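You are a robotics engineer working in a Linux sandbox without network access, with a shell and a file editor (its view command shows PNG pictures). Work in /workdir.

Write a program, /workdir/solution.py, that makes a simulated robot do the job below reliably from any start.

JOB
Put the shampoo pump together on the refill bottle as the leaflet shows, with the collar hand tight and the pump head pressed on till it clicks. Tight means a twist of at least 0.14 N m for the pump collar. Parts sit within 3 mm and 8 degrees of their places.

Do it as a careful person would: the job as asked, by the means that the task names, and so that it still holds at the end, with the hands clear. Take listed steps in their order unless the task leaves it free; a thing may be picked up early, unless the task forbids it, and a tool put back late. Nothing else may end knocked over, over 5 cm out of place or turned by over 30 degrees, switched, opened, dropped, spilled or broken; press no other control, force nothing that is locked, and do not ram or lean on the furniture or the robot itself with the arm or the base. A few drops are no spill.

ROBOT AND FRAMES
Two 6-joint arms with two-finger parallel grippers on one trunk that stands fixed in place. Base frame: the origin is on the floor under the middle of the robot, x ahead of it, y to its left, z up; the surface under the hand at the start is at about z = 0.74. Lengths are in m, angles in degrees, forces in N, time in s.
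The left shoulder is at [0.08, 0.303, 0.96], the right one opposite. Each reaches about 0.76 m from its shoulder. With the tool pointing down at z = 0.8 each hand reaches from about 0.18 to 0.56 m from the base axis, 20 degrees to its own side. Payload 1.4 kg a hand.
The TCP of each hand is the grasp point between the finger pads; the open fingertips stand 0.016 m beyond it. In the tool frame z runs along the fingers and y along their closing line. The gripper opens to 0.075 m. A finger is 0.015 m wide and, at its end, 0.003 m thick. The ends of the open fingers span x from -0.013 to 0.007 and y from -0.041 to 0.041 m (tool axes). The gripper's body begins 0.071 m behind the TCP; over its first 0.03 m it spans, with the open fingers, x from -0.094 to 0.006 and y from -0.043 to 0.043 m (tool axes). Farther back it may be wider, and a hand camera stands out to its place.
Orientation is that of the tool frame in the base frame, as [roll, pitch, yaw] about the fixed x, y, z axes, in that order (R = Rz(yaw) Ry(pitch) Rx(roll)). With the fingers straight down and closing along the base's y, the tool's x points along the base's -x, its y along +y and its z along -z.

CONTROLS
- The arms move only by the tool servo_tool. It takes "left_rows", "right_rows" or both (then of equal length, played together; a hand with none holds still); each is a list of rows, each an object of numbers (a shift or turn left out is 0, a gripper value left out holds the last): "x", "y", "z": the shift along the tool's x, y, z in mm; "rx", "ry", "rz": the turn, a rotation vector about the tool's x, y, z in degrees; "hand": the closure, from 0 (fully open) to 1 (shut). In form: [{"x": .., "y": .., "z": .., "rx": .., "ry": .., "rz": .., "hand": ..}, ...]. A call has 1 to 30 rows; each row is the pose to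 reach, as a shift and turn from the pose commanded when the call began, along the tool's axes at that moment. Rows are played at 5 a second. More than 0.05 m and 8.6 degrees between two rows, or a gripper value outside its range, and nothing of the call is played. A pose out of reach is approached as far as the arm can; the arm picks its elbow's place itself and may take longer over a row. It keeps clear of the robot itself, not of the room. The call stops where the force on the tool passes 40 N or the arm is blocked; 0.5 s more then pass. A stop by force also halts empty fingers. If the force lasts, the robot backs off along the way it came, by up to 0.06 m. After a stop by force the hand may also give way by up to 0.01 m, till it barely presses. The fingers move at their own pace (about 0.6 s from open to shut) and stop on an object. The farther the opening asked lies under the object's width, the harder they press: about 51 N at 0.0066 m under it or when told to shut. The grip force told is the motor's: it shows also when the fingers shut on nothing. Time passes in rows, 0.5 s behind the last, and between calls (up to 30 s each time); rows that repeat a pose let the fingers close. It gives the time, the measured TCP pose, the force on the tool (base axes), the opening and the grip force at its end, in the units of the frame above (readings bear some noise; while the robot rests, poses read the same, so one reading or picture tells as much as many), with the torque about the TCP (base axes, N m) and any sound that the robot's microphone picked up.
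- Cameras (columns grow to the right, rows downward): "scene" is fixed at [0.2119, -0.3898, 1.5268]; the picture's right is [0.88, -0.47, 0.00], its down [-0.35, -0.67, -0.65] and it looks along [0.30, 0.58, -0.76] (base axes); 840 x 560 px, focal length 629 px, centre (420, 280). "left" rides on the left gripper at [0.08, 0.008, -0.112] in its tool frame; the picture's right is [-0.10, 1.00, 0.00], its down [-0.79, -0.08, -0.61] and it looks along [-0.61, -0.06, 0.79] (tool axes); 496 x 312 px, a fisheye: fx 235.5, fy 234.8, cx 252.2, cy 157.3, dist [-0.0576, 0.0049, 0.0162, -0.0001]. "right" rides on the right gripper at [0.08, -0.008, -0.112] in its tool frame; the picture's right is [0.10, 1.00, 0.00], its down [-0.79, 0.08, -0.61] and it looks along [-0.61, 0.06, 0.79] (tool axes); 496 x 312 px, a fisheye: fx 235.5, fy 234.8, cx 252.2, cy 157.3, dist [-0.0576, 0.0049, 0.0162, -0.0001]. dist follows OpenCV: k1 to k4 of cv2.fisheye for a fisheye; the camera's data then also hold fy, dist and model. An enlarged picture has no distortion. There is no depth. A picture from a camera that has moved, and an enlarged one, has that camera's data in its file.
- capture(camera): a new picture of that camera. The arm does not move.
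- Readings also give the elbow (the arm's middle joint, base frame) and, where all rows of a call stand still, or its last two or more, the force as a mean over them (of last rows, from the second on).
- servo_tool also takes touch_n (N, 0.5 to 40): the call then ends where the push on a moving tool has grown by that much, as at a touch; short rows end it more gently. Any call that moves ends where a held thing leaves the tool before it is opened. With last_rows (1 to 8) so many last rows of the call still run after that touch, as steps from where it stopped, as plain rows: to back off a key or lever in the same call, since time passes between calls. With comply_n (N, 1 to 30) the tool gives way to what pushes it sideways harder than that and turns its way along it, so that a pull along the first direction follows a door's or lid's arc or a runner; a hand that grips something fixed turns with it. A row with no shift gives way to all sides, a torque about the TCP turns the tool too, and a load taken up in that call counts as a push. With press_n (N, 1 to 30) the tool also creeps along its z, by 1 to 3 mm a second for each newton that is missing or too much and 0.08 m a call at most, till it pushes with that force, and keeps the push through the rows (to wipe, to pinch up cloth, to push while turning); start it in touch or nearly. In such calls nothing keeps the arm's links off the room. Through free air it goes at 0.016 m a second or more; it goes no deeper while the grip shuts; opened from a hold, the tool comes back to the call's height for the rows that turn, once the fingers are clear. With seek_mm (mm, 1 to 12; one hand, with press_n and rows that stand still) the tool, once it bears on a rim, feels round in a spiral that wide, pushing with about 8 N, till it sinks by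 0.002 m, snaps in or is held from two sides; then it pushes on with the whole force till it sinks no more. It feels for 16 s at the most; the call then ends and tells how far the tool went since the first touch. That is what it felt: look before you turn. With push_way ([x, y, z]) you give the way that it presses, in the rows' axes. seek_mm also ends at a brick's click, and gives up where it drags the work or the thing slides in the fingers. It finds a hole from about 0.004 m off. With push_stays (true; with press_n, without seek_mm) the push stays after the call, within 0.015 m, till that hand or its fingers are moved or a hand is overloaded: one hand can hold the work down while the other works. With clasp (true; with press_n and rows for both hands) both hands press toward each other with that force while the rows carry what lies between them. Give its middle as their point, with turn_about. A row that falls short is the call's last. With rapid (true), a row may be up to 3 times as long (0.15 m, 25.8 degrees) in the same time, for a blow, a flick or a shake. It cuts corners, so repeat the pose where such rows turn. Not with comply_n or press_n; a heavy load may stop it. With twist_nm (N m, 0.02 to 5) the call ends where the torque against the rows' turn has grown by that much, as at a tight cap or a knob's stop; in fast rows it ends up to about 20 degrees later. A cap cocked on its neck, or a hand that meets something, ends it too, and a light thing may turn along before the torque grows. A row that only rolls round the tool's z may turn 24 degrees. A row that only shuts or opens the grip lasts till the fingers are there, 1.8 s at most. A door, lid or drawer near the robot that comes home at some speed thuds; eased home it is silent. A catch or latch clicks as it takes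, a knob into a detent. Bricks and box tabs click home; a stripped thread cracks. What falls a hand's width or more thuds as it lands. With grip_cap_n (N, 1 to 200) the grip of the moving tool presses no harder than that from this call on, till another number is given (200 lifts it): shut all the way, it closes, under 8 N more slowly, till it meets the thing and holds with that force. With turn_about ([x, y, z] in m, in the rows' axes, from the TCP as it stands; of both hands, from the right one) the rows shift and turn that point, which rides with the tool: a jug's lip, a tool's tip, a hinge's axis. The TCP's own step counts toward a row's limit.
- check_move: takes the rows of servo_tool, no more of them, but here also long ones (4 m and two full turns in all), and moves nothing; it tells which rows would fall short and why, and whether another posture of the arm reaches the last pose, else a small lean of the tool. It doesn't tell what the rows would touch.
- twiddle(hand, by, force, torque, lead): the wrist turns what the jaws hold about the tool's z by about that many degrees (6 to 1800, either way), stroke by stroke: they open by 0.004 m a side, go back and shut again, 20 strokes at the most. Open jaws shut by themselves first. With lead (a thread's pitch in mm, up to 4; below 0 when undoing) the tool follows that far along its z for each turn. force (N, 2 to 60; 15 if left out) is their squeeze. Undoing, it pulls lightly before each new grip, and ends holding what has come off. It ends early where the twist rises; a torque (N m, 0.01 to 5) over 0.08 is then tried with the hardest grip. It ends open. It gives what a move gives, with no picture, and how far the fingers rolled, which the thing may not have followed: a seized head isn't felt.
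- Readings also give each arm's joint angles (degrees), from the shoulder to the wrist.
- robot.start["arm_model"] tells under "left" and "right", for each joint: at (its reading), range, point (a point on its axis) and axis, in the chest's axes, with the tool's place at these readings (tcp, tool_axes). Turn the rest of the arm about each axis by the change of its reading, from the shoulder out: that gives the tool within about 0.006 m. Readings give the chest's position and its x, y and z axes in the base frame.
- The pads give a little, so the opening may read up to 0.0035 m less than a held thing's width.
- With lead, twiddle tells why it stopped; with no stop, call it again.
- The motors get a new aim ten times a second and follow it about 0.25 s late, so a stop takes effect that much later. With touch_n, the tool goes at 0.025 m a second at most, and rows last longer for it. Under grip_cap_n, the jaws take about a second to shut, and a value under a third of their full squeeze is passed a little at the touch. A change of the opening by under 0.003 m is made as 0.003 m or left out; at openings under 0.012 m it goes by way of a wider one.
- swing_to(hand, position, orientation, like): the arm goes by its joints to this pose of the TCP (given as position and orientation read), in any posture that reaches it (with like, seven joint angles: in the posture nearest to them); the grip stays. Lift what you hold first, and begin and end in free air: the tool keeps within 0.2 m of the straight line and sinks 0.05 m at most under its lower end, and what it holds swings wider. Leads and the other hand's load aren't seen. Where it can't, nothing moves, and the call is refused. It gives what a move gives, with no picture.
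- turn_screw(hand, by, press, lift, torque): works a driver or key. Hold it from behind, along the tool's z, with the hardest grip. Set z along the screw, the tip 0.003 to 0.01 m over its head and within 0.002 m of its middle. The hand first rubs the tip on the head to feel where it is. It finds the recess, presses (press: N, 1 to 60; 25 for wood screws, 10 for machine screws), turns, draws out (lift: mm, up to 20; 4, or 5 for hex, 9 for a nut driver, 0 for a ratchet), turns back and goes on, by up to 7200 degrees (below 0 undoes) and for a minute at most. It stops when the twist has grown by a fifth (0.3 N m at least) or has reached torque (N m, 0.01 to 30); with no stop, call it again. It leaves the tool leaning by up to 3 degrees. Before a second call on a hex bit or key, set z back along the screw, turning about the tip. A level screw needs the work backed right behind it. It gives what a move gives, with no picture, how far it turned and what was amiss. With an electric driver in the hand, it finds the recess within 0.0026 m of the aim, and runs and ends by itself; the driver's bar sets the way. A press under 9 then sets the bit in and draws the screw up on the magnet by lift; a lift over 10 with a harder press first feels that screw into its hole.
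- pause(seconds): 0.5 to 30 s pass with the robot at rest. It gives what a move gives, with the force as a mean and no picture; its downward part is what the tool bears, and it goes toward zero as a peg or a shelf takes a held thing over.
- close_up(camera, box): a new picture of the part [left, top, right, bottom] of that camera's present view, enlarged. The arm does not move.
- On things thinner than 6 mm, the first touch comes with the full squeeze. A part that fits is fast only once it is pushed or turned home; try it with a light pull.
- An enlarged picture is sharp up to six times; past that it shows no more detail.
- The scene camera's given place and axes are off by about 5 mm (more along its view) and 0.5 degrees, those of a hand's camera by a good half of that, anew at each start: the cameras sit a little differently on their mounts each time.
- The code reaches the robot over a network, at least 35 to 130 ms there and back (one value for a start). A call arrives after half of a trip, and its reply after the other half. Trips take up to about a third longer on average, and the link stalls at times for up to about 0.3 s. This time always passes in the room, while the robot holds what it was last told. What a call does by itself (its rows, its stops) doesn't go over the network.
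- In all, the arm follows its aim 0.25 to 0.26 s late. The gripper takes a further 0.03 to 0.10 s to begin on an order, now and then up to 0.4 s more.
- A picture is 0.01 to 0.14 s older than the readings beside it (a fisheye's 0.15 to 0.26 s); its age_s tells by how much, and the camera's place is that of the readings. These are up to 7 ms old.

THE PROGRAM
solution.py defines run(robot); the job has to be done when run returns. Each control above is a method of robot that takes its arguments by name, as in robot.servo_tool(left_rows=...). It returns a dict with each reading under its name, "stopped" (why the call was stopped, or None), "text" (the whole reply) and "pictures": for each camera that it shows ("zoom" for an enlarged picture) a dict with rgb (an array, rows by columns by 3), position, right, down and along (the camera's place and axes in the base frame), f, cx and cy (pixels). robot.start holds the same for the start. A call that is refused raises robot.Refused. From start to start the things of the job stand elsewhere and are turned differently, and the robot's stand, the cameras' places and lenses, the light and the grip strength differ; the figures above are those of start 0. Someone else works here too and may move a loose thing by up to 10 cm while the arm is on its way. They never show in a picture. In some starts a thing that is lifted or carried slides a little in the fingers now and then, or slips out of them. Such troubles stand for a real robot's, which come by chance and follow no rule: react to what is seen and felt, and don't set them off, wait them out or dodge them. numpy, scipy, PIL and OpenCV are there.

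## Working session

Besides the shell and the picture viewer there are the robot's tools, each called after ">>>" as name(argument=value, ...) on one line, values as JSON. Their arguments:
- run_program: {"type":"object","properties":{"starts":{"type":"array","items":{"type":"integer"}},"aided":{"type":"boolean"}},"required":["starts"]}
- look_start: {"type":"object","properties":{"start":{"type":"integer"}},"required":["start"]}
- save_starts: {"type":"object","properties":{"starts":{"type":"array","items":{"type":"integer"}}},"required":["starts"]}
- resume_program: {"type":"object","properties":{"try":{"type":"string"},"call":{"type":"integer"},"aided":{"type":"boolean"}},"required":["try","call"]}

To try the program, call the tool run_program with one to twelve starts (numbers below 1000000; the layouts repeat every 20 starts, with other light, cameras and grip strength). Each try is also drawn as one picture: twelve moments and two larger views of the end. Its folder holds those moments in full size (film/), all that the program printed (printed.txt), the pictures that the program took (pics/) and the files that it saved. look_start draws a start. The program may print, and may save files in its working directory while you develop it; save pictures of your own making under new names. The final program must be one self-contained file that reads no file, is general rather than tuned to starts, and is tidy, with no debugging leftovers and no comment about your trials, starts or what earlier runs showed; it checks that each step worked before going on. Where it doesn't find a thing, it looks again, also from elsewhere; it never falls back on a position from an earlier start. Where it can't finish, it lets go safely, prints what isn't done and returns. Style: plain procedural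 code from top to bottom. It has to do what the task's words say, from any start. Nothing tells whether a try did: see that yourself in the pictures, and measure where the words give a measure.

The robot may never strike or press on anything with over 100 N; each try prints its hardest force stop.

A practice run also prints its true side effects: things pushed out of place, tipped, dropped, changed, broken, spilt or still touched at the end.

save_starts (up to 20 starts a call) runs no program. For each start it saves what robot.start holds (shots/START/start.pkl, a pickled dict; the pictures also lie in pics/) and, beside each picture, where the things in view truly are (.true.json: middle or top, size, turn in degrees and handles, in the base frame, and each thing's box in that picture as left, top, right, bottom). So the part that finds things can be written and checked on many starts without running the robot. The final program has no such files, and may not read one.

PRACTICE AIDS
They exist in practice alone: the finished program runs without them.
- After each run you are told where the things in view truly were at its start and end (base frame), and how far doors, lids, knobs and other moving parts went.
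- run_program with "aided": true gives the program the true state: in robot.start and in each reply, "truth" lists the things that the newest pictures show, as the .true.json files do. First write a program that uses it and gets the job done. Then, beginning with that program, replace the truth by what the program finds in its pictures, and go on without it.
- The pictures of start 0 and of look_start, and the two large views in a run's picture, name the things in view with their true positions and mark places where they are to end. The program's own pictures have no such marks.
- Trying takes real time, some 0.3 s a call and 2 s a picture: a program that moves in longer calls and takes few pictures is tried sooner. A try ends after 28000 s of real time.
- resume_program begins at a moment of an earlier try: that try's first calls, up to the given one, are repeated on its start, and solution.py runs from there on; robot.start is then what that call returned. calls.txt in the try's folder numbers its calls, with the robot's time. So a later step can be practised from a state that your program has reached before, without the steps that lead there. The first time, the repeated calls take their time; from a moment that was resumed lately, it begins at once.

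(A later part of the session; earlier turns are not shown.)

```bash
cd /workdir; cat src/l_look.py src/n_job.py
```

```text
# ---------------------------------------------------------------- going places and looking at things

def travel(robot, hand, *goals):
    """Take an arm on a clear way to the first of these postures that it can get to."""
    ways = (route(hand, goal, berth) for berth in (16, 7) for goal in goals if goal is not None)
    way = next(filter(None, ways), None)
    if way is None:
        raise RuntimeError(f"the {hand} arm has no clear way")
    path = [q for a, b in itertools.pairwise([arms[hand]["q"], *way]) for q in sweep(hand, a, b)]
    if follow(robot, {hand: path})["stopped"] or abs(arms[hand]["q"] - way[-1]).max() > 6:
        log("  off", hand, arms[hand]["q"], way[-1])  # DEBUG
        raise RuntimeError(f"the {hand} arm did not get through")


def park(robot, hand):
    if abs(arms[hand]["q"] - REST).max() > 5:
        travel(robot, hand, REST)


def viewpoints(hand, target, distances, elevations, bodies):
    """Clear postures in which a hand's camera faces a target: joint angles, and where the camera then is."""
    points, found = laden(hand), []
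    for away, azimuth, elevation in itertools.product(distances, range(0, 360, 20), elevations):
        eye = target + at(rz(azimuth) @ ry(-elevation), [away, 0, 0])
        postures = [joints_for(hand, aimed(hand, eye, target, roll), 6) for roll in range(-135, 181, 45)]
        for q in sorted((q for q in postures if q is not None), key=lambda q: norm(q - REST)):
            if clearance(hand, q, points, bodies, 18) >= 18:
                found.append((q, eye))
                break
    return found


def next_view(robot, hand, options, target, eyes):
    """Go to the viewpoint that adds most to those in eyes. Options hold joint angles, eye and exposure."""
    def worth(option):
        q, eye, seen = option
        fresh = min([angle_between(eye - target, other - target) for other in eyes] + [65]) / 65
        return seen * fresh - abs(q - arms[hand]["q"]).max() / 600 - norm(eye - target) / 1000

    for q, eye, _ in sorted(options, key=worth, reverse=True)[:5]:
        if route(hand, q, 16):
            travel(robot, hand, q)
            eyes.append(eye)
            return True
    return False


def look_at(robot, hand, name, middle, radius):
    """Enlarged views from three sides of the place where a thing is sought."""
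    park(robot, OTHER[hand])
    points, others = middle + disc(min(radius / 2, 25), 0), around(name)
    elevations, options = (25, 40) if name == "bottle" else (38, 55, 72), []
    for away in (165, 240, 330):
        if len(options) < 6:
            options += [(q, eye, exposure(points, eye, others))
                        for q, eye in viewpoints(hand, middle, [away + 0.7 * radius], elevations, obstacles(hand))]
    eyes = []
    views = [close_up(robot, hand, middle, radius) for _ in range(3) if next_view(robot, hand, options, middle, eyes)]
    return [view for view in views if view]


def middle_of(name, T=None):
    return at(places[name] if T is None else T, BODIES[name]["middle"])


def set_bottle(T):
    """Enter the bottle, with all that is on it, upright at the place and turn of T."""
    T = shift(*T[:3, 3]) @ rz(heading(T[:3, 0]))
    places.update({name: T @ inv(places["bottle"]) @ places[name] for name in built[1:]}, bottle=T)


def search(robot, hand, name, middle, radius, least):
    """Look for a thing within radius of a point, and enter it where it is seen. Returns whether it is."""
    views = look_at(robot, hand, name, middle, radius)
    T, support = find(views, name, middle[:2] + [[-radius], [radius]]) if len(views) > 1 else (None, 0)
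    if support > least and name == "bottle":
        set_bottle(pose(places.get(name, T), T[:3, 3]))
    elif support > least:
        places[name] = T
    return support > least


def locate(robot, name):
    """Measure a thing from close by. Where it is not where it was, search farther and farther from there."""
    def looker(middle, turn=0):
        hands = sorted(free_hands(), key=lambda hand: -SIDE[hand] * middle[1])
        return hands[turn % len(hands)]

    near = BODIES[name]["radius"] + 25
    last = middle_of(name) if name in places else np.array([480, 300 if name in PARTS[:4] else -100, TABLE + 20])
    tiles = [np.array([x, y, last[2]]) for x in (310, 530) for y in (-300, -110, 90, 290, 470)]
    found = name in places and search(robot, looker(last), name, last, near, SEEN + 0.05)
    for turn, middle in [(0, last), (1, last), *((0, tile) for tile in sorted(tiles, key=lambda t: norm(t - last)))]:
        found = found or (search(robot, looker(middle, turn), name, middle, 140, 0.3)
                          and search(robot, looker(middle_of(name), turn), name, middle_of(name), near, SEEN))
    if not found:
        raise RuntimeError(f"the {name} is nowhere to be seen")
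    unsure.discard(name)
    report(name)  # DEBUG


def lose(name):
    """Enter a thing that is not where it was as lying somewhere about or below there."""
    T = raised(places[name], TABLE - at(places[name], BODIES[name]["skin"])[:, 2].min())
    if name == "bottle":
        set_bottle(T)
    else:
        places[name] = T
    unsure.add(name)


def refit(robot, hand, name, doubt):
    """Correct the place of a thing that a hand is about to take, by that hand's picture."""
    middle, radius = middle_of(name), BODIES[name]["radius"] + 12
    if name == "bottle":
        middle, radius = at(places[name], 100 * UP), 60
    if in_sight(name, places[name], tool(hand) @ arms[hand]["mount"]) < 0.5:
        return
    view = close_up(robot, hand, middle, radius)
    views = [dict(view, doubt=view["doubt"] / 5)] if view else []
    poses, support, _ = fit_hard(views, {name: guess(name, places[name], doubt)}, around(name), [name], 9)
    log("refit", name, support[name], gap(places[name], poses[name]))  # DEBUG
    if support[name] < SEEN - 0.1 * (name in ("ball", "spring")):
        lose(name)
        raise RuntimeError(f"the {name} is not where it was")
    if name == "bottle":
        set_bottle(poses[name])
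    else:
        places[name] = poses[name]


def mouth(name, T=None):
    """The middle of the top of a thing."""
    return at(places[name] if T is None else T, UP * 2 * BODIES[name]["middle"][2])


def watch(robot, hand, name):
    """Take the other hand's camera to where it sees from the side how a held part goes onto the bottle."""
    watcher, target, q = OTHER[hand], mouth(SEATS[name].base), arms[hand]["q"]
    foot = at(tool(hand), arms[hand]["holds"][name][:3, 3])
    down = joints_for(hand, shift(z=TABLE + SEATS[name].drop - 10 - foot[2]) @ tool(hand), -30)
    postures = [q for q in (q, down, joints_for(hand, shift(z=45) @ tool(hand), -30)) if q is not None]
    bodies = obstacles(watcher) + [body for q in postures[1:] for body in arm_bodies(hand, q, 65)]
    screen = [body for q in postures[:2] for body in arm_bodies(hand, q, arms[hand]["opening"])]
    points, closing = np.vstack([target + disc(14, 0, count=8), target + disc(9, 12, count=8)]), tool(hand)[:3, 1]
    options = [(q, eye, exposure(points, eye, screen) * (0.1 + abs(unit(eye - target) @ closing)))
               for q, eye in viewpoints(watcher, target, (200, 260), (6, 18, 30), bodies)]
    seen = next_view(robot, watcher, options, target, [(tool(hand) @ arms[hand]["mount"])[:3, 3]])
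    log("watch", seen, len(options), arms[watcher]["q"], unit((tool(watcher) @ arms[watcher]["mount"])[:3, 3] - target) @ closing)  # DEBUG


def top_views(robot, hand, top):
    """What a hand's camera shows of the bottle from its shoulder up to a point, and the other one's if that is near."""
    bottom = at(places["bottle"], 100 * UP)
    views = [close_up(robot, eye, (bottom + top) / 2, norm(top - bottom) / 2 + 22) for eye in (hand, OTHER[hand])
             if norm((tool(eye) @ arms[eye]["mount"])[:3, 3] - bottom) < 400]
    return [view for view in views if view]


def compare(views, name, part, doubt=1.0, sure=True):
    """Fit a guess of a part together with the bottle and what is on it, and enter those where the first view has them.

    Returns the part's pose and the share of its edges that are borne out. If sure, the part is sought harder.
    """
    views = [dict(view, doubt=view["doubt"] * np.repeat((3.5, 2) if k else 0.2, 3 if k else 6))
             for k, view in enumerate(views)]
    guesses = {"bottle": guess("bottle", places["bottle"], np.array([2.5, 2, 0.3, 0.01]) * doubt, name, "piston")}
    if "piston" in built:
        guesses["piston"] = guess("piston", places["piston"], np.array([2.5, 2, 3, 0.01]) * doubt)
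    guesses[name] = part
    poses, support, cams = fit_hard(views, guesses, around("bottle", name), ["bottle"] + [name] * sure)
    log("compare", name, support, *(gap(guesses[n][1], poses[n]) for n in guesses), "cam", *(gap(v["T"], cams[v["stand"]])[:3] for v in views[1:]))  # DEBUG
    if support["bottle"] < SEEN:
        raise RuntimeError("the bottle is not where it was")
    set_bottle(shift(*mouth("bottle", poses["bottle"]) - mouth("bottle")) @ places["bottle"])
    if "piston" in built and support["piston"] > SEEN:
        places["piston"] = poses["piston"]
    return poses[name], support[name]


def measure(robot, hand, name, doubt):
    """Measure a held part against what it goes onto. Returns its pose in the bottle's frame."""
    T = tool(hand) @ arms[hand]["holds"][name]
    slack = (1.5, 0.3, 1.5, 0.01, 0.01, 0.01) if name == "ball" else (2.5, 0.5, 2.5, 1.5, 8, 3)
    part = BODIES[name], T, tool(hand) @ TIPS, np.array(slack) * doubt
    T, support = compare(top_views(robot, hand, mouth(name, T)), name, part, doubt, name != "ball")
    if support < 0.3 and name != "ball":
        raise RuntimeError(f"the {name} is not seen in the hand")
    arms[hand]["holds"][name] = inv(tool(hand)) @ T
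    return inv(places["bottle"]) @ T


def inspect(views, name, starts, doubt=(1.5, 3, 4, 4)):
    """Seek a part on the bottle near these poses, and enter it. All poses are in the bottle's frame; None if unseen."""
    best, least = None, SEEN
    for start in starts:
        T, support = compare(views, name, guess(name, places["bottle"] @ start, doubt), 1, name != "spring")
        log("inspect", name, support, inv(places["bottle"]) @ T)  # DEBUG
        if support > least:
            best, least = inv(places["bottle"]) @ T, support + 0.03
    if best is not None:
        places[name] = places["bottle"] @ best
    return best


def read_label(robot):
    """Find from its label how the bottle is turned."""
    views = []
    for hand in free_hands():
        views += look_at(robot, hand, "bottle", at(places["bottle"], 50 * UP), 60)
        yaw, plainness = label_yaw(views, places["bottle"]) if views else (0, 0)
        log("label", yaw, plainness, heading(places["bottle"][:3, 0]))  # DEBUG
        if plainness > 0.25:
            return set_bottle(pose(rz(yaw), places["bottle"][:3, 3]))
    raise RuntimeError("the label is not to be seen")


# ---------------------------------------------------------------- the job

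def mount(robot, name):
    """Put a part on the bottle."""
    if not holder_of(name):
        pick_up(robot, name)
    if arms[holder_of(name)]["passing"]:
        hand_over(robot, name)
    hand = holder_of(name)
    bring(robot, hand, name)
    watch(robot, hand, name)
    sounds.clear()
    try:
        for seat in [OVER_PISTON] * (name == "collar") + [SEATS[name]]:
            insert(robot, hand, name, seat)
    except RuntimeError:
        if gripping(hand):
            raise
    if name == "head" and gripping(hand):
        press_head(robot, hand)
    release(robot, hand)
    note(robot.pause(seconds=0.5))
    withdraw(robot, hand)
    if not seated(robot, hand, name):
        raise RuntimeError(f"the {name} is not in its place")
    built.append(name)


def swivel(hand, start, end, force=0.0):
    """Postures that take the jaws round the collar from one azimuth to another."""
    steps = paced(int(abs(end - start) / 5.5) + 1)
    return [pressing(hand, collar_grip(start + (end - start) * t), force) for t in steps]


def stroke(robot, hand, start, end):
    """Turn the collar by one stroke. Returns whether its twist rose."""
    jaws(robot, hand, 0, FORCE["collar"])
    arms[hand]["width"] = SPOTS["collar"][0][1]
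    check_grip(hand, "collar")
    reply = follow(robot, {hand: swivel(hand, start, end, 4)}, twist_nm=0.2)
    log("stroke", reply["stopped"], reply[hand + "_wrist_torque"], reply[hand + "_force"], heading(-tool(hand)[:3, 0]))  # DEBUG
    if not reply["stopped"]:
        ease(robot, hand)
    jaws(robot, hand, 62)
    return bool(reply["stopped"])


def tighten(robot):
    """Hold the bottle with one hand and screw the collar tight with the other."""
    for hand in SIDE:
        park(robot, hand)
    value, grasp, start, end = choose_hold()
    log("hold", value, grasp, start, end)  # DEBUG
    if value < -50:
        raise RuntimeError("the bottle cannot be held")
    holder, hand = grasp.hand, OTHER[grasp.hand]
    reach(robot, "bottle", grasp, (2, 0.7, 0.01, 0.01))
    ease(robot, holder)
    jaws(robot, hand, 62)
    travel(robot, hand, joints_for(hand, raised(collar_grip(start), 40)))
    stops = 0
    for _ in range(int(2000 / (start - end)) + 4):
        T = inv(places["bottle"]) @ places["collar"]
        T = inspect(top_views(robot, hand, mouth("piston")), "collar", [T], (1.5, 2, 1, 1))
        report("collar", "bottle")  # DEBUG
        if T is None:
            raise RuntimeError("the collar is not where it was")
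        if stops >= 2 and T[2, 3] < TIGHT + 3.5:
            break
        slide(robot, hand, collar_grip(start), 6)
        stops = stops + 1 if stroke(robot, hand, start, end) else 0
        follow(robot, {hand: swivel(hand, start - (start - heading(-tool(hand)[:3, 0]) + 20) % 360 + 20, start)})
    else:
        raise RuntimeError("the collar does not get tight")
    withdraw(robot, hand)
    park(robot, hand)
    release(robot, holder)
    withdraw(robot, holder)


def press_head(robot, hand):
    """Press the held head down till it clicks, and let it up again."""
    seat = SEATS["head"]
    jaws(robot, hand, 0, 50)
    for force in range(4, 46, 4):
        reply = follow(robot, {hand: [pressing(hand, on_axis(hand, "head", seat, held_height(hand, "head")), force)] * 2})
        log("press", force, held_height(hand, "head"), reply[hand + "_force"], arms[hand]["opening"], sounds[-1])  # DEBUG
        top_views(robot, hand, mouth("piston")), report("head", "piston", "bottle")  # DEBUG
        if "click" in "".join(sounds) or reply["stopped"]:
            break
    lower(robot, hand, "head", seat, seat.height, 3)
    top_views(robot, hand, mouth("piston")), report("head", "piston", "bottle")  # DEBUG


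def clear_hands(robot):
    """Stand a held bottle down, open hands that carry nothing, and draw both arms back."""
    for hand, arm in arms.items():
        ease(robot, hand)
        for name in arm["holds"]:
            places.pop(name, None)
    for hand in sorted(SIDE, key=lambda hand: (bool(arms[hand]["holds"]), -tool(hand)[2, 3])):
        arm = arms[hand]
        if arm["holds"] and not gripping(hand):
            fallen = next(iter(arm["holds"]))
            release(robot, hand)
            lose(fallen)
        elif "bottle" in arm["holds"]:
            stand_bottle(robot, hand)
        elif arm["shut"] and not arm["holds"]:
            release(robot, hand, 14)
        if abs(arm["q"] - REST).max() > 5:
            withdraw(robot, hand, raised if arm["holds"] else backed)
            park(robot, hand)


def attempt(robot, step, *names):
    """Carry out a step. After a mishap, draw back, look afresh and try again."""
    for turn in range(5):
        try:
            if turn:
                clear_hands(robot)
                unsure.add("bottle")
                bring_bottle(robot)
            return step(robot, *names)
        except (RuntimeError, robot.Refused) as error:
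            problem = str(error)
            log("PROBLEM", problem)  # DEBUG
    raise RuntimeError(problem)


def put_down(robot, hand):
    """Lay what a hand holds on a free patch of the table."""
    points, bodies = laden(hand), obstacles(hand)
    for x, y, yaw in itertools.product((330, 280, 380), (150, 220, 290), range(0, 360, 45)):
        T = shift(x, SIDE[hand] * y) @ rz(yaw) @ ry(180)
        T = raised(T, TABLE + 1 - at(T, points)[:, 2].min())
        if rating(hand, [T, raised(T, 50)], points, bodies, 0) > -50:
            travel(robot, hand, joints_for(hand, raised(T, 50)))
            glide(robot, hand, T, 5)
            release(robot, hand)
            return withdraw(robot, hand)


def let_go(robot):
    """Leave both hands empty and drawn back."""
    for _ in range(3):
        try:
            clear_hands(robot)
            for hand in SIDE:
                if arms[hand]["holds"]:
                    put_down(robot, hand)
            return
        except (RuntimeError, robot.Refused) as error:
            problem = str(error)
    print(f"The hands could not be cleared: {problem}.")


def run(robot):
    steps = [("move the bottle into reach", bring_bottle), *((f"put on the {name}", mount, name) for name in PARTS[:-1]),
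             ("tighten the collar", tighten), ("read the label", read_label), ("put on the head", mount, "head")]
    try:
        survey(robot)
        while steps:
            attempt(robot, *steps[0][1:])
            checkpoint(steps[0][0].replace(" ", "_"))  # DEBUG
            steps.pop(0)
        print("The pump is assembled.")
    except (RuntimeError, robot.Refused) as problem:
        print(f"Stopped: {problem}. Not done:", "; ".join(step[0] for step in steps))
    let_go(robot)
```

```bash
cd /workdir; cat src/m_hands.py
```

```text
# ---------------------------------------------------------------- taking and placing things

def slide(robot, hand, goal, pace=10.0):
    if not glide(robot, hand, goal, pace):
        raise RuntimeError(f"the {hand} hand was stopped short")


def gripping(hand):
    """Whether the jaws stand as wide as the thing that they were shut on."""
    return -5 < arms[hand]["opening"] - arms[hand]["width"] < 4


def check_grip(hand, name):
    if not gripping(hand):
        log("opening", arms[hand]["opening"], arms[hand]["width"])  # DEBUG
        raise RuntimeError(f"the {name} is not in the hand")


def reach(robot, name, grasp, doubt, back=backed):
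    """Shut the jaws on a thing, looking at it on the way in."""
    hand = grasp.hand
    jaws(robot, hand, grasp.opening)
    travel(robot, hand, joints_for(hand, back(places[name] @ grasp.pose, hover(name))))
    for away in (hover(name) / 2, 0):
        refit(robot, hand, name, doubt)
        slide(robot, hand, back(places[name] @ grasp.pose, away), 6)
    log("at grasp", gap(tool(hand), places[name] @ grasp.pose))  # DEBUG
    jaws(robot, hand, 0, FORCE[name])
    log("gripped", arms[hand]["opening"], DEV["reply"][hand + "_finger_force"])  # DEBUG
    arms[hand]["width"] = grasp.width
    check_grip(hand, name)


def take(robot, name, grasp, doubt, back=backed):
    """Grasp a thing, and enter it in the hand, centred between the jaws."""
    reach(robot, name, grasp, doubt, back)
    frame = inv(tool(grasp.hand))
    frame = shift(y=-at(frame @ places[name], grasp.pose[2, 3] * UP)[1]) @ frame
    unsure.discard(name)
    arms[grasp.hand]["holds"] = {part: frame @ places.pop(part) for part in (built if name in built else [name])}


def release(robot, hand, play=22.0):
    """Open the jaws by so much, and enter what they held where it then is."""
    places.update({name: tool(hand) @ H for name, H in arms[hand]["holds"].items()})
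    arms[hand]["holds"] = {}
    jaws(robot, hand, arms[hand]["opening"] + play)


def withdraw(robot, hand, back=backed):
    """Draw a hand back till it and its load are clear of everything, or as far as the arm reaches."""
    points, bodies = laden(hand), obstacles(hand)
    for away in range(45, 200, 15):
        q = joints_for(hand, back(tool(hand), away))
        if q is None or clearance(hand, q, points, bodies, 18) >= 18:
            break
    glide(robot, hand, back(tool(hand), away), 9)


def low_way(hand, goal):
    """Postures on the lowest clear way by which a hand can carry the bottle upright to goal, or None."""
    start, points = tool(hand), laden(hand)
    bodies = [(body, T, margin + 4) for body, T, margin in obstacles(hand)]
    step = gap(start, goal)
    aside = unit(np.cross(UP, step[:3]))
    for lift, bow in itertools.product((10, 24, 45, 70, 100), (0, 20, -20, 45, -45, 75, -75)):
        poses = [shift(*UP * lift + aside * bow * np.sin(np.pi * t)) @ nudged(start, step * t) for t in paced(24)]
        path = [joints_for(hand, T) for T in poses]
        if all(q is not None and clearance(hand, q, points, bodies) > (3 if 3 <= i <= 20 else -2)
               for i, q in enumerate(path)):
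            log("carry", lift, bow)  # DEBUG
            return [pressing(hand, T, -4) for T in [raised(start, lift * t) for t in paced(lift // 6 + 2)] + poses]
    return None


def stand_bottle(robot, hand):
    """Lower the held bottle onto the table and let go of it."""
    foot = at(tool(hand), arms[hand]["holds"]["bottle"][:3, 3])
    glide(robot, hand, raised(tool(hand), TABLE - 2 - foot[2]), 4)
    release(robot, hand)
    set_bottle(pose(places["bottle"], np.r_[middle_of("bottle")[:2], TABLE]))
    withdraw(robot, hand)


def bring_bottle(robot):
    """Stand the bottle on a free spot that both hands reach well, unless it is on one."""
    if "bottle" in unsure or "bottle" not in places:
        locate(robot, "bottle")
    spots = [np.array([x, y, TABLE]) for y in (0, 20, -20, 45, -45) for x in (380, 362, 398)]
    if min(norm(spot - places["bottle"][:3, 3]) for spot in spots) < 15:
        return
    spot = max(spots, key=lambda spot: room(spot + BODIES["bottle"]["skin"], things(*built), 0, 12))
    goal = pose(places["bottle"], spot)
    for hand in SIDE:
        park(robot, hand)
    value, grasp, _ = choose_grasp("bottle", goal, 0)
    if value < -50:
        raise RuntimeError("the bottle cannot be taken")
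    take(robot, "bottle", grasp, (2, 0.7, 0.01, 0.01))
    way = low_way(grasp.hand, goal @ inv(arms[grasp.hand]["holds"]["bottle"]))
    if way is None or follow(robot, {grasp.hand: way})["stopped"]:
        raise RuntimeError("the bottle could not be carried")
    check_grip(grasp.hand, "bottle")
    stand_bottle(robot, grasp.hand)
    refit(robot, grasp.hand, "bottle", (3, 0.7, 0.01, 0.01))


def holder_of(name):
    return next((hand for hand in SIDE if name in arms[hand]["holds"]), None)


def pick_up(robot, name):
    """Find a part and take it in a grasp in which it can be put on the bottle, or passed on for that."""
    if name in unsure or name not in places:
        locate(robot, name)
    for hand in SIDE:
        park(robot, hand)
    goal, passing = places["bottle"] @ shift(z=SEATS[name].height), None
    for least in (0.5, -3.5):
        value, grasp, stance = choose_grasp(name, goal, least)
        log("grasp", name, value, grasp)  # DEBUG
        if value < -50:
            value, grasp, stance, passing = choose_handover(name, goal, least)
            log("handover", value, grasp, passing)  # DEBUG
        if value > -50:
            break
    else:
        unsure.add(name)
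        raise RuntimeError(f"the {name} cannot be taken")
    places[name], arms[grasp.hand]["passing"] = stance, passing
    take(robot, name, grasp, (2, 0.7, 0.01, 0.01) if name == "ball" else (2, 0.7, 2, 2))
    withdraw(robot, grasp.hand, raised)
    check_grip(grasp.hand, name)


def hand_over(robot, name):
    """Hold a part out and pass it to the other hand."""
    giver = holder_of(name)
    meeting_pose, taking = arms[giver]["passing"]
    travel(robot, giver, joints_for(giver, meeting_pose))
    check_grip(giver, name)
    places[name] = tool(giver) @ arms[giver]["holds"][name]
    refit(robot, giver, name, (2, 2, 4, 4))
    take(robot, name, taking, (2.5, 2.5, 3, 3), drawn)
    arms[giver]["holds"], arms[taking.hand]["passing"] = {}, None
    release(robot, giver, 12)
    slide(robot, giver, drawn(tool(giver), 50), 8)


def bring(robot, hand, name):
    """Carry a part over the bottle."""
    park(robot, OTHER[hand])
    G, goal = inv(arms[hand]["holds"][name]), places["bottle"] @ shift(z=SEATS[name].height)
    ratings = ways_to_leave(hand, name, goal, G, arms[hand]["width"], -10)
    over = raised(goal, stack_top() + 14 - goal[2, 3])
    azimuths = [0] if name == "head" else [AZIMUTHS[k] for k in np.argsort(-ratings)[:4] if ratings[k] > -50]
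    travel(robot, hand, *(joints_for(hand, over @ rz(azimuth) @ G, 0) for azimuth in azimuths))
    check_grip(hand, name)


def held_height(hand, name):
    """How high the foot of a held part is over the bottle's foot."""
    return at(tool(hand), arms[hand]["holds"][name][:3, 3])[2] - places["bottle"][2, 3]


def on_axis(hand, name, seat, height):
    """The pose of the jaws that holds a part in line with a seat, at a height over the bottle's foot."""
    H = arms[hand]["holds"][name]
    R = (tool(hand) @ H)[:3, :3]
    R = places["bottle"] if name == "head" else tipping(R[:, 2], UP) @ R
    return pose(R, (*mouth(seat.base)[:2], places["bottle"][2, 3] + height)) @ inv(H)


def leading_point(seat):
    """The point on a part's axis at which its close fit begins."""
    return UP * (mouth(seat.base)[2] - places["bottle"][2, 3] - seat.entry)


def line_up(robot, hand, name, seat, height, within):
    """Bring a held part in line at this height, measuring till it is within so many mm."""
    for turn in range(7):
        check_grip(hand, name)
        measure(robot, hand, name, 0.6 if turn else 1)
        goal, point = on_axis(hand, name, seat, height), at(arms[hand]["holds"][name], leading_point(seat))
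        miss, tilt = at(goal, point) - at(tool(hand), point), norm(gap(tool(hand), goal)[3:])
        log("  miss", miss, tilt)  # DEBUG
        if norm(miss[:2]) < within + 0.2 * turn and abs(miss[2]) < 5 and tilt < 2.5 + 0.3 * turn:
            return
        slide(robot, hand, goal, 5)
        if within < 2:
            settle(robot, hand, goal, point)
    raise RuntimeError(f"the {name} could not be lined up")


def lower(robot, hand, name, seat, end, pace):
    """Lower a held part in line to a height."""
    start = held_height(hand, name)
    heights = start + (end - start) * paced(int(abs(end - start) / pace) + 2)
    path = [joints_for(hand, on_axis(hand, name, seat, height), -1) for height in heights]
    if any(q is None for q in path) or follow(robot, {hand: path})["stopped"]:
        raise RuntimeError(f"the {name} could not be lowered")
    check_grip(hand, name)


def insert(robot, hand, name, seat):
    """Line a held part up and lower it into a seat, again and again till it is seen to be in."""
    lead = leading_point(seat)[2]
    if lead > 15:
        line_up(robot, hand, name, seat, seat.entry + lead + 12, 3.5)
        lower(robot, hand, name, seat, seat.entry + 8, 5)
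    for _ in range(5):
        line_up(robot, hand, name, seat, seat.entry + 7, 2 if name in ("ball", "barrel") else 1)
        end = max(min(lowest(name, inv(arms[hand]["holds"][name]), arms[hand]["width"]), seat.drop - 3), seat.height)
        lower(robot, hand, name, seat, end - 2 * (end < seat.height + 1), 2.5)
        T = measure(robot, hand, name, 0.8)
        off = norm((at(places["bottle"] @ T, leading_point(seat)) - mouth(seat.base))[:2])
        log("  lowered to", end, T, "off", off, DEV["reply"][hand + "_force"]), report(name, "bottle")  # DEBUG
        if T[2, 3] < seat.drop and off < 3.5 and angle_between(T[:3, 2], UP) < 8:
            return
        slide(robot, hand, raised(tool(hand), seat.entry + 7 - T[2, 3]), 5)
    raise RuntimeError(f"the {name} does not go in")


def in_place(name, T):
    """Whether a part that is seen at T, in the bottle's frame, sits as it should."""
    return (T is not None and T[2, 3] < SEATS[name].height + 4.5 and norm(T[:2, 3]) < 4
            and angle_between(T[:3, 2], UP) < (12 if name in ("piston", "head") else 6))


def seated(robot, hand, name):
    """Whether a part that has been let go sits in its place. The ball and the spring sink out of sight."""
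    home, left_at = shift(z=SEATS[name].height), inv(places["bottle"]) @ places[name]
    top = at(places["bottle"], 180 * UP)
    if name in ("ball", "spring"):
        T = inspect(top_views(robot, hand, top), name, [left_at]) if name == "spring" else None
        if "thud" not in "".join(sounds) and (T is None or mouth(name)[2] < mouth("barrel")[2] + 8):
            T = home
    else:
        T = inspect(top_views(robot, hand, top), name, [home, left_at])
        if not in_place(name, T):
            T = inspect(look_at(robot, hand, "bottle", top - 40 * UP, 60), name, [home, left_at], (2, 6, 6, 6))
    report(name, "bottle")  # DEBUG
    if T is None:
        lose(name)
    elif name in PARTS[:4] and in_place(name, T):
        places[name] = places["bottle"] @ home
    return in_place(name, T)
```

```bash
cd /workdir; cat src/j_plan.py
```

```text
# ---------------------------------------------------------------- keeping clear

LIMBS = [solid("white", blocks=[stud(radius, -30, length + 30, 0, 0)], spacing=100)
         for radius, length in ((48, UPPER_ARM), (45, FOREARM), (40, WRIST), (33, 70))]
GIVE = 3.0  # fingertips may come this much closer to the table and the boards than to anything else
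BOUNDS = np.array([[60, -560, TABLE - GIVE], [760, 700, 1500]])
REST = np.array([5.0, 9, 105, 80, 90, 0])


def joints(hand, q):
    """Where the shoulder, the elbow, the two wrist joints and the wrist's motor are."""
    _, points, axes = chain(hand, q + arms[hand]["offset"])
    return at(arms[hand]["base"], [*points[1:5], points[4] + 62 * SIDE[hand] * axes[4]])


def limbs(hand, q, margin):
    ends = joints(hand, q)
    return [(body, pose(tipping(UP, b - a), a), margin) for body, a, b in zip(LIMBS, ends, ends[1:])]


def arm_bodies(hand, q, opening, margin=7.0):
    T = true_pose(hand, q)
    return gripper(T, opening, margin) + [(CAMERA, T, margin)] + limbs(hand, q, margin)


def things(*skipped):
    """The bodies that stand in the way, leaving out the named ones."""
    return [(BODIES[name], shift(z=-GIVE * (name in BOARDS)) @ T, 0)
            for name, T in places.items() if name not in skipped] + list(fixed.values())


def obstacles(hand, *skipped):
    """What a hand has to keep clear of, leaving out the named things."""
    other = OTHER[hand]
    loads = [(BODIES[name], tool(other) @ H, 0) for name, H in arms[other]["holds"].items() if name not in skipped]
    return things(*skipped) + loads + arm_bodies(other, arms[other]["q"], arms[other]["opening"])


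def shell(*openings):
    """Points on a gripper whose jaws stand at these openings."""
    fingers = np.vstack([FINGER_SKIN + [0, opening / 2, 0] for opening in openings])
    return np.vstack([fingers, fingers * [1, -1, 1], PALM_SKIN])


def room(points, bodies, spare=0.0, most=8.0):
    """The least distance, up to most, from points to bodies, less what each point is to have to spare."""
    spare, columns = spare + np.zeros(len(points)), points.T.copy()
    low, high = (columns - spare).min(1), (columns + spare).max(1)
    for body, T, margin in bodies:
        middle, reach = at(T, body["middle"]), abs(T[:3, :3]) @ body["half"] + margin + max(most, 0)
        if (middle - reach < high).all() and (middle + reach > low).all():
            near = (abs(columns - middle[:, None]) - reach[:, None]).max(0) < spare
            if near.any():
                most = min(most, (distance(body, at(inv(T), points[near])) - spare[near]).min() - margin)
    return most


def clearance(hand, q, points, bodies, most=8.0):
    """The room round an arm at q that carries these points. Those far from the fingertips need more of it."""
    T, ends = true_pose(hand, q), joints(hand, q)
    spare = 0.035 * np.hypot(points[:, 0], points[:, 2] - 12)
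    points = at(T, points)
    columns = points.T.copy()
    most = min(most, *((columns - spare).min(1) - BOUNDS[0]), *(BOUNDS[1] - columns.max(1)))
    most = min(most, ends[:, 2].min() - 46 - TABLE)
    if abs(q[3]) > 70 or abs(q[4] - 90) > 45:
        most = room(at(T, CAMERA_BLOCKS[1]), limbs(hand, q, -15)[:3], 0, most)
    if most > 0:
        most = room(points, bodies, spare, most)
    return room(np.vstack([np.linspace(ends[1], ends[2], 7), ends[3:]]), bodies, 50, most)


def laden(hand):
    """Points on a gripper and on what it holds."""
    loads = [at(H, BODIES[name]["skin"]) for name, H in arms[hand]["holds"].items()]
    return np.vstack([shell(arms[hand]["opening"]), *loads])


def raised(T, away):
    return shift(z=away) @ T


def drawn(T, away):
    """The jaws at T, drawn back along the fingers."""
    return T @ shift(z=-away)


def backed(T, away):
    """The jaws at T, drawn back as nearly upward as can be without a move along their closing line."""
    return shift(*away * unit(UP - T[:3, 1] * T[2, 1])) @ T


def route(hand, goal, berth):
    """Joint angles to pass through on a way to the goal that gives everything this berth, or None."""
    start, points, bodies, rng = arms[hand]["q"], laden(hand), obstacles(hand), np.random.default_rng(0)
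    ends = [(true_pose(hand, q)[:3, 3], clearance(hand, q, points, bodies, 20) - 1.5) for q in (start, goal)]

    def passable(q):
        p = true_pose(hand, q)[:3, 3]
        return clearance(hand, q, points, bodies, 20) > min(berth, *(free + berth * norm(p - end) / 160
                                                                         for end, free in ends))

    @functools.cache
    def clear(i, j):
        rows = sweep(hand, nodes[i], nodes[j], 0.6)
        return all(passable(rows[k]) for k in rng.permutation(len(rows)))

    nodes = [start, goal]
    if clear(0, 1):
        return [goal]
    extra = [joints_for(hand, back(true_pose(hand, q), away))
             for q in nodes for away in (30, 70, 120) for back in (raised, drawn)]
    extra += [q + [swing, 0, 0, 0, 0, 0] for q in nodes for swing in (-15, 15)]
    extra += [start + (goal - start) * t - [0, back, 0, 0, 0, 0] for t in (0, 0.5, 1) for back in (8, 20)] + [REST]
    extra += [start + (goal - start) * rng.random() + rng.normal([0, -10, 0, 0, 0, 0], 20) for _ in range(50)]
    nodes += [q for q in extra if q is not None and (q > LOW + 2).all() and (q < HIGH - 2).all() and passable(q)]
    effort = norm((np.array(nodes)[:, None] - nodes) * [1, 1, 1, 0.6, 0.5, 0.4]) + 5
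    ways = [list(itertools.pairwise((0, *via, 1))) for count in (1, 2, 3)
            for via in itertools.permutations(range(2, min(len(nodes), 70 if count < 3 else 22)), count)]
    for way in sorted(ways, key=lambda way: sum(effort[leg] for leg in way)):
        if all(clear(*leg) for leg in (way[0], way[-1], *way)):
            return [nodes[j] for _, j in way]
    return None


# ---------------------------------------------------------------- choosing grasps

FORCE = {"bottle": 35, "seal": 8, "barrel": 25, "ball": 8, "spring": 15, "piston": 12, "collar": 20, "head": 25}
# Where a thing may be taken: the height on it, its width there, and how far out on the fingers.
SPOTS = {"bottle": [(113, 37, 8)], "seal": [(8.5, 37, 12)], "ball": [(6.5, 13, 11.5)], "spring": [(23, 17.8, 10)],
         "barrel": [(88, 24.5, 7), (96, 24.5, 7), (103, 24.5, 7), (104, 24.5, 9.5), (109, 24.5, 8),
                    (127, 26, 12)],
         "piston": [(41, 11.8, 11.5)], "collar": [(22, 45.8, 7)], "head": [(17.5, 28, 10)]}
# Where it may also be taken to be passed on to the other hand.
PASSING_SPOTS = {"seal": [(3.5, 31.2, 13)], "barrel": [(81, 24.5, 9)], "ball": [], "spring": [(7, 17.8, 10)],
                 "piston": [(20, 11.8, 11.5)], "collar": [(12, 45.8, 7)], "head": [(5, 20.8, 11.5)]}
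# For each part: what it is lined up with, and the heights of its foot over the bottle's foot at which it begins
# to fit closely, at which it may be let go at the most, and at which it comes to rest.
Seat = collections.namedtuple("Seat", "base entry drop height")
SEATS = {"seal": Seat("bottle", 122, 121, 116), "barrel": Seat("seal", 58, 52, 8),
         "ball": Seat("barrel", 139, 146, 80.5), "spring": Seat("barrel", 139, 133, 95),
         "piston": Seat("barrel", 139, 132, 125), "collar": Seat("barrel", 131, 123.5, 117),
         "head": Seat("piston", 175, 172, 163)}
OVER_PISTON = Seat("piston", 143, 140, 137)  # the collar has to find the piston, which may lean, before the barrel
TIGHT = 108.0  # the height of the collar's foot when it is screwed home
AZIMUTHS = np.arange(0, 360, 15)
# A hand, the pose of its jaws in a thing's frame, the thing's width there, and how wide the jaws open for it.
Grasp = collections.namedtuple("Grasp", "hand pose width opening")


def stack_top():
    return max(at(places[name], BODIES[name]["skin"])[:, 2].max() for name in built)


def free_hands():
    return [hand for hand in SIDE if not arms[hand]["holds"]]


def grip_pose(height, lean, out):
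    """The jaws in a thing's frame, closing across its axis and leaning from it."""
    return shift(z=height) @ ry(180 + lean) @ shift(1, 0, -out)


def hover(name):
    """How far back from its grasp the jaws wait, clear of a thing."""
    return 85.0 if name == "bottle" and "piston" in built else 50.0


def strain(q):
    """A penalty for joint angles close to their ends, or with the arm stretched out."""
    return ramp(np.minimum(q - LOW, HIGH - q), 14, 2).sum() + 2 * ramp(q[2], 55, 25)


def rating(hand, poses, points, bodies, least):
    """The room that a hand has through these poses, up to 8, less its strain; -99 where that is under least."""
    free, postures = 8, []
    for T in poses[::-1]:
        postures.append(joints_for(hand, T, 3))
        if postures[-1] is None:
            return -99
    for q in postures[::-1]:
        if (free := clearance(hand, q, points, bodies, free)) < least:
            return -99
    return free - max(map(strain, postures))


def lowest(name, G, width):
    """The lowest height to which a part held at G can be brought, with room for the jaws to open."""
    points, bodies = shell(width + 0.6, width + 7), [(BODIES[part], places[part], 0) for part in built]
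    heights = np.arange(SEATS[name].height, SEATS[name].drop + 15, 1.5)
    return next((z for z in heights if room(at(places["bottle"] @ shift(z=z) @ G, points), bodies) > -0.6), np.inf)


def grasps(name, spots, leans):
    """The grasps that a thing's own shape allows: the jaws in its frame at azimuth 0, the width, and the azimuths."""
    own = [(BODIES[part], inv(places[name]) @ places[part], 0) for part in (built if name in built else [name])]
    for (height, width, out), lean in itertools.product(spots, leans):
        G, points = grip_pose(height, lean, out), shell(width + 4)
        fits = [room(at(rz(a) @ G, points), own) > 1.6 for a in (AZIMUTHS if name in ("head", "bottle") else [0])]
        if any(fits):
            yield G, width, np.broadcast_to(fits, AZIMUTHS.shape)


def exposure(points, eye, bodies):
    """The share of the points that an eye sees past the bodies."""
    seen = np.ones(len(points), bool)
    for body, T, margin in bodies:
        seen[seen] = ~hidden(points[seen], eye, body, T, min(margin, 2))
    return seen.mean()


def in_sight(name, T, camera):
    """How much of a thing at T a camera sees past the post."""
    return exposure(at(T, BODIES[name]["skin"][::4]), camera[:3, 3], [(POST, places[BOARDS[0]], -1)])


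def ways_to_take(hand, name, T, G, width, allowed, least):
    """For each azimuth, how well a hand can take a thing at T, and how wide it should open for it."""
    bodies, results = obstacles(hand, *(built if name in built else [name])), []
    for azimuth, allow in zip(AZIMUTHS, allowed):
        best, P = (-99, 0), T @ rz(azimuth) @ G
        if allow and P[2, 2] < -0.25 and joints_for(hand, P, 3) is not None:
            poses = [backed(P, away) for away in (0, 12, 28, hover(name))]
            for play in (8, 5.5, 3.5):
                if best[0] < play - 1:
                    opening = min(width + 2 * play, OPEN)
                    value = rating(hand, poses, shell(opening, width), bodies, least)
                    if value > best[0]:
                        own = room(np.vstack([at(P, shell(opening)) for P in poses[:3]]), [(BODIES[name], T, 0)])
                        best = max(best, (min(value, own) if own > 2 else -99, opening))
            if best[0] > -50:
                best = best[0] - 5 * (1 - in_sight(name, T, poses[-1] @ arms[hand]["mount"])), best[1]
        results.append(best)
    return np.array(results).T


def ways_to_leave(hand, name, goal, G, width, spare=2.9):
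    """For each azimuth, how well a hand can bring a thing down to its goal and leave it there.

    The other hand can watch best along the closing line of the jaws, so that should run sideways.
    """
    low, high = 0, hover(name)
    if name in SEATS:
        if (height := lowest(name, G, width)) > SEATS[name].drop - spare:
            return np.full(len(AZIMUTHS), -99.0)
        low, high = height - SEATS[name].height, stack_top() + 12 - goal[2, 3]
    bodies, points = things(name, *built), shell(width + 20)
    heights = (low, (low + high) / 2, max(high, low + 30))
    return np.array([rating(hand, [raised(T, up) for up in heights], points, bodies, 4) + 2.5 * abs(T[1, 1])
                     for T in (goal @ rz(azimuth) @ G for azimuth in AZIMUTHS)]) - low / 10 - 3 * (1 + G[2, 2])


def stances(name):
    """The poses that a lying thing may be taken to have: the spring is the same at both ends."""
    return [places[name]] + [places[name] @ shift(z=2 * BODIES[name]["middle"][2]) @ rx(180)] * (name == "spring")


def choose_grasp(name, goal, least):
    """The best grasp for taking a thing straight to a goal, with its rating and the stance that it goes with."""
    options, keyed = [(-99, None, None)], name in ("head", "bottle")
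    spots = [(places["collar"][2, 3] - TABLE + 18, 45.8, 8)] if name in built and "collar" in built else SPOTS[name]
    for (G, width, allowed), hand, T in itertools.product(grasps(name, spots, range(-110, 111, 10)), free_hands(),
                                                          stances(name)):
        here, openings = ways_to_take(hand, name, T, G, width, allowed, least)
        if here.max() > -50:
            there = ways_to_leave(hand, name, goal, G, width)
            score = here + (there if keyed else there.max())
            k = score.argmax()
            options.append((score[k], Grasp(hand, rz(AZIMUTHS[k]) @ G, width, openings[k]), T))
    return max(options, key=lambda option: option[0])


def meeting_poses(hand, rng):
    """Easy poses of a hand in the free air between the two arms."""
    poses = [pose(R, rng.uniform([290, -130, 900], [470, 130, 1080])) for R in Rotation.random(2500, rng).as_matrix()]
    return [T for T in poses if joints_for(hand, T, 12) is not None]


def meeting(name, giving, taking, poses):
    """The best of these poses for one hand to hold a thing out to the other, with its rating."""
    giver, taker, step, options = giving.hand, taking.hand, inv(giving.pose) @ taking.pose, [(-99, None)]
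    carried = np.vstack([shell(giving.width + 14), at(inv(giving.pose), BODIES[name]["skin"])])
    for T in [T for T in poses if joints_for(taker, T @ step, 10) is not None][:12]:
        first, second = joints_for(giver, T), joints_for(taker, T @ step)
        bodies = things(name) + [(body, P, 15) for body, P, _ in things(name)]
        given = rating(giver, [T, drawn(T, 50)], carried, bodies + limbs(taker, second, 15), 4)
        taken = rating(taker, [T @ step, drawn(T @ step, 50)], shell(taking.opening), bodies + limbs(giver, first, 15), 4)
        options.append((given + taken - (norm(first - REST) + norm(second - REST)) / 60, T))
    return max(options, key=lambda option: option[0])


def choose_handover(name, goal, least):
    """The best way to take a thing in one hand and pass it to the other, which brings it to the goal.

    Returns its rating, the first grasp, the stance that it goes with, and the meeting pose with the second grasp.
    """
    rng, pairs = np.random.default_rng(0), []
    takers = {hand: [] for hand in SIDE}
    for (G, width, allowed), hand in itertools.product(grasps(name, SPOTS[name], range(-110, 111, 10)), SIDE):
        there = ways_to_leave(hand, name, goal, G, width)
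        there = np.where(allowed, there if name == "head" else there.max(), -99)
        takers[hand] += [(value, Grasp(hand, rz(azimuth) @ G, width, width + 16))
                         for value, azimuth in zip(there, AZIMUTHS) if value > -50]
    loose = list(grasps(name, SPOTS[name] + PASSING_SPOTS[name], range(-180, 180, 15)))
    for (G, width, allowed), hand, T in itertools.product(loose, SIDE, stances(name)):
        for here, opening, azimuth in zip(*ways_to_take(hand, name, T, G, width, allowed, least), AZIMUTHS):
            if here > -50:
                giving = Grasp(hand, rz(azimuth) @ G, width, opening)
                pairs += [(here + there + rng.normal(0, 2), here + there, giving, taking, T)
                          for there, taking in takers[OTHER[hand]]]
    poses, options = {hand: meeting_poses(hand, rng) for hand in SIDE}, [(-99, None, None, None)]
    for _, value, giving, taking, T in sorted(pairs, key=lambda pair: -pair[0])[:3000]:
        bodies = gripper(giving.pose, giving.width + 10, 6) + gripper(giving.pose, giving.width, 6)
        points = at(taking.pose, shell(taking.opening, taking.width))
        free = room(points, bodies + [(CAMERA, giving.pose, 6)])
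        if free > 2 and room(at(drawn(taking.pose, 20), shell(taking.opening)), bodies) > 2:
            ease_of_it, P = meeting(name, giving, taking, poses[giving.hand])
            options.append((value + 1.5 * free + ease_of_it, giving, T, (P, taking)))
            if sum(option[0] > -50 for option in options) > 30:
                break
    return max(options, key=lambda option: option[0])


def collar_grip(azimuth):
    """The pose of the jaws that turn the collar, at an azimuth in the base frame."""
    return pose(rz(azimuth), (*places["bottle"][:2, 3], places["collar"][2, 3])) @ grip_pose(25, 0, 9)


def choose_hold():
    """How one hand holds the bottle while the other turns the collar.

    Returns a rating, the grasp on the bottle, and the azimuths from which and to which a stroke may go.
    """
    foot, azimuths, options = places["bottle"][:3, 3], np.arange(0, 720, 10), [(-99, None, 0, 0)]
    for hand, height, lean, azimuth in itertools.product(SIDE, (81, 76, 71), (76, 73, 70, 67), range(0, 360, 5)):
        T = pose(rz(azimuth), foot) @ grip_pose(height, lean, 10)
        held = rating(hand, [backed(T, away) for away in (0, 40, 85)], shell(OPEN), things(*built), 1)
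        if held > -50:
            bodies = things(*built) + arm_bodies(hand, joints_for(hand, T), 57)
            ok = [rating(OTHER[hand], [shift(z=up) @ collar_grip(a) for up in (TIGHT - SEATS["collar"].height, 40)],
                         shell(62), bodies, 3) > -50 for a in azimuths[:36]] * 2
            runs = [[a for a, _ in run] for good, run in itertools.groupby(zip(azimuths, ok), lambda x: x[1]) if good]
            run = max(runs, key=len, default=[0])
            span, middle = min(run[-1] - run[0], 160), (run[0] + run[-1]) / 2
            if span >= 30:
                options.append((held + span / 10, Grasp(hand, inv(places["bottle"]) @ T, 57.2, OPEN),
                                middle + span / 2, middle - span / 2))
    return max(options, key=lambda option: option[0])
```

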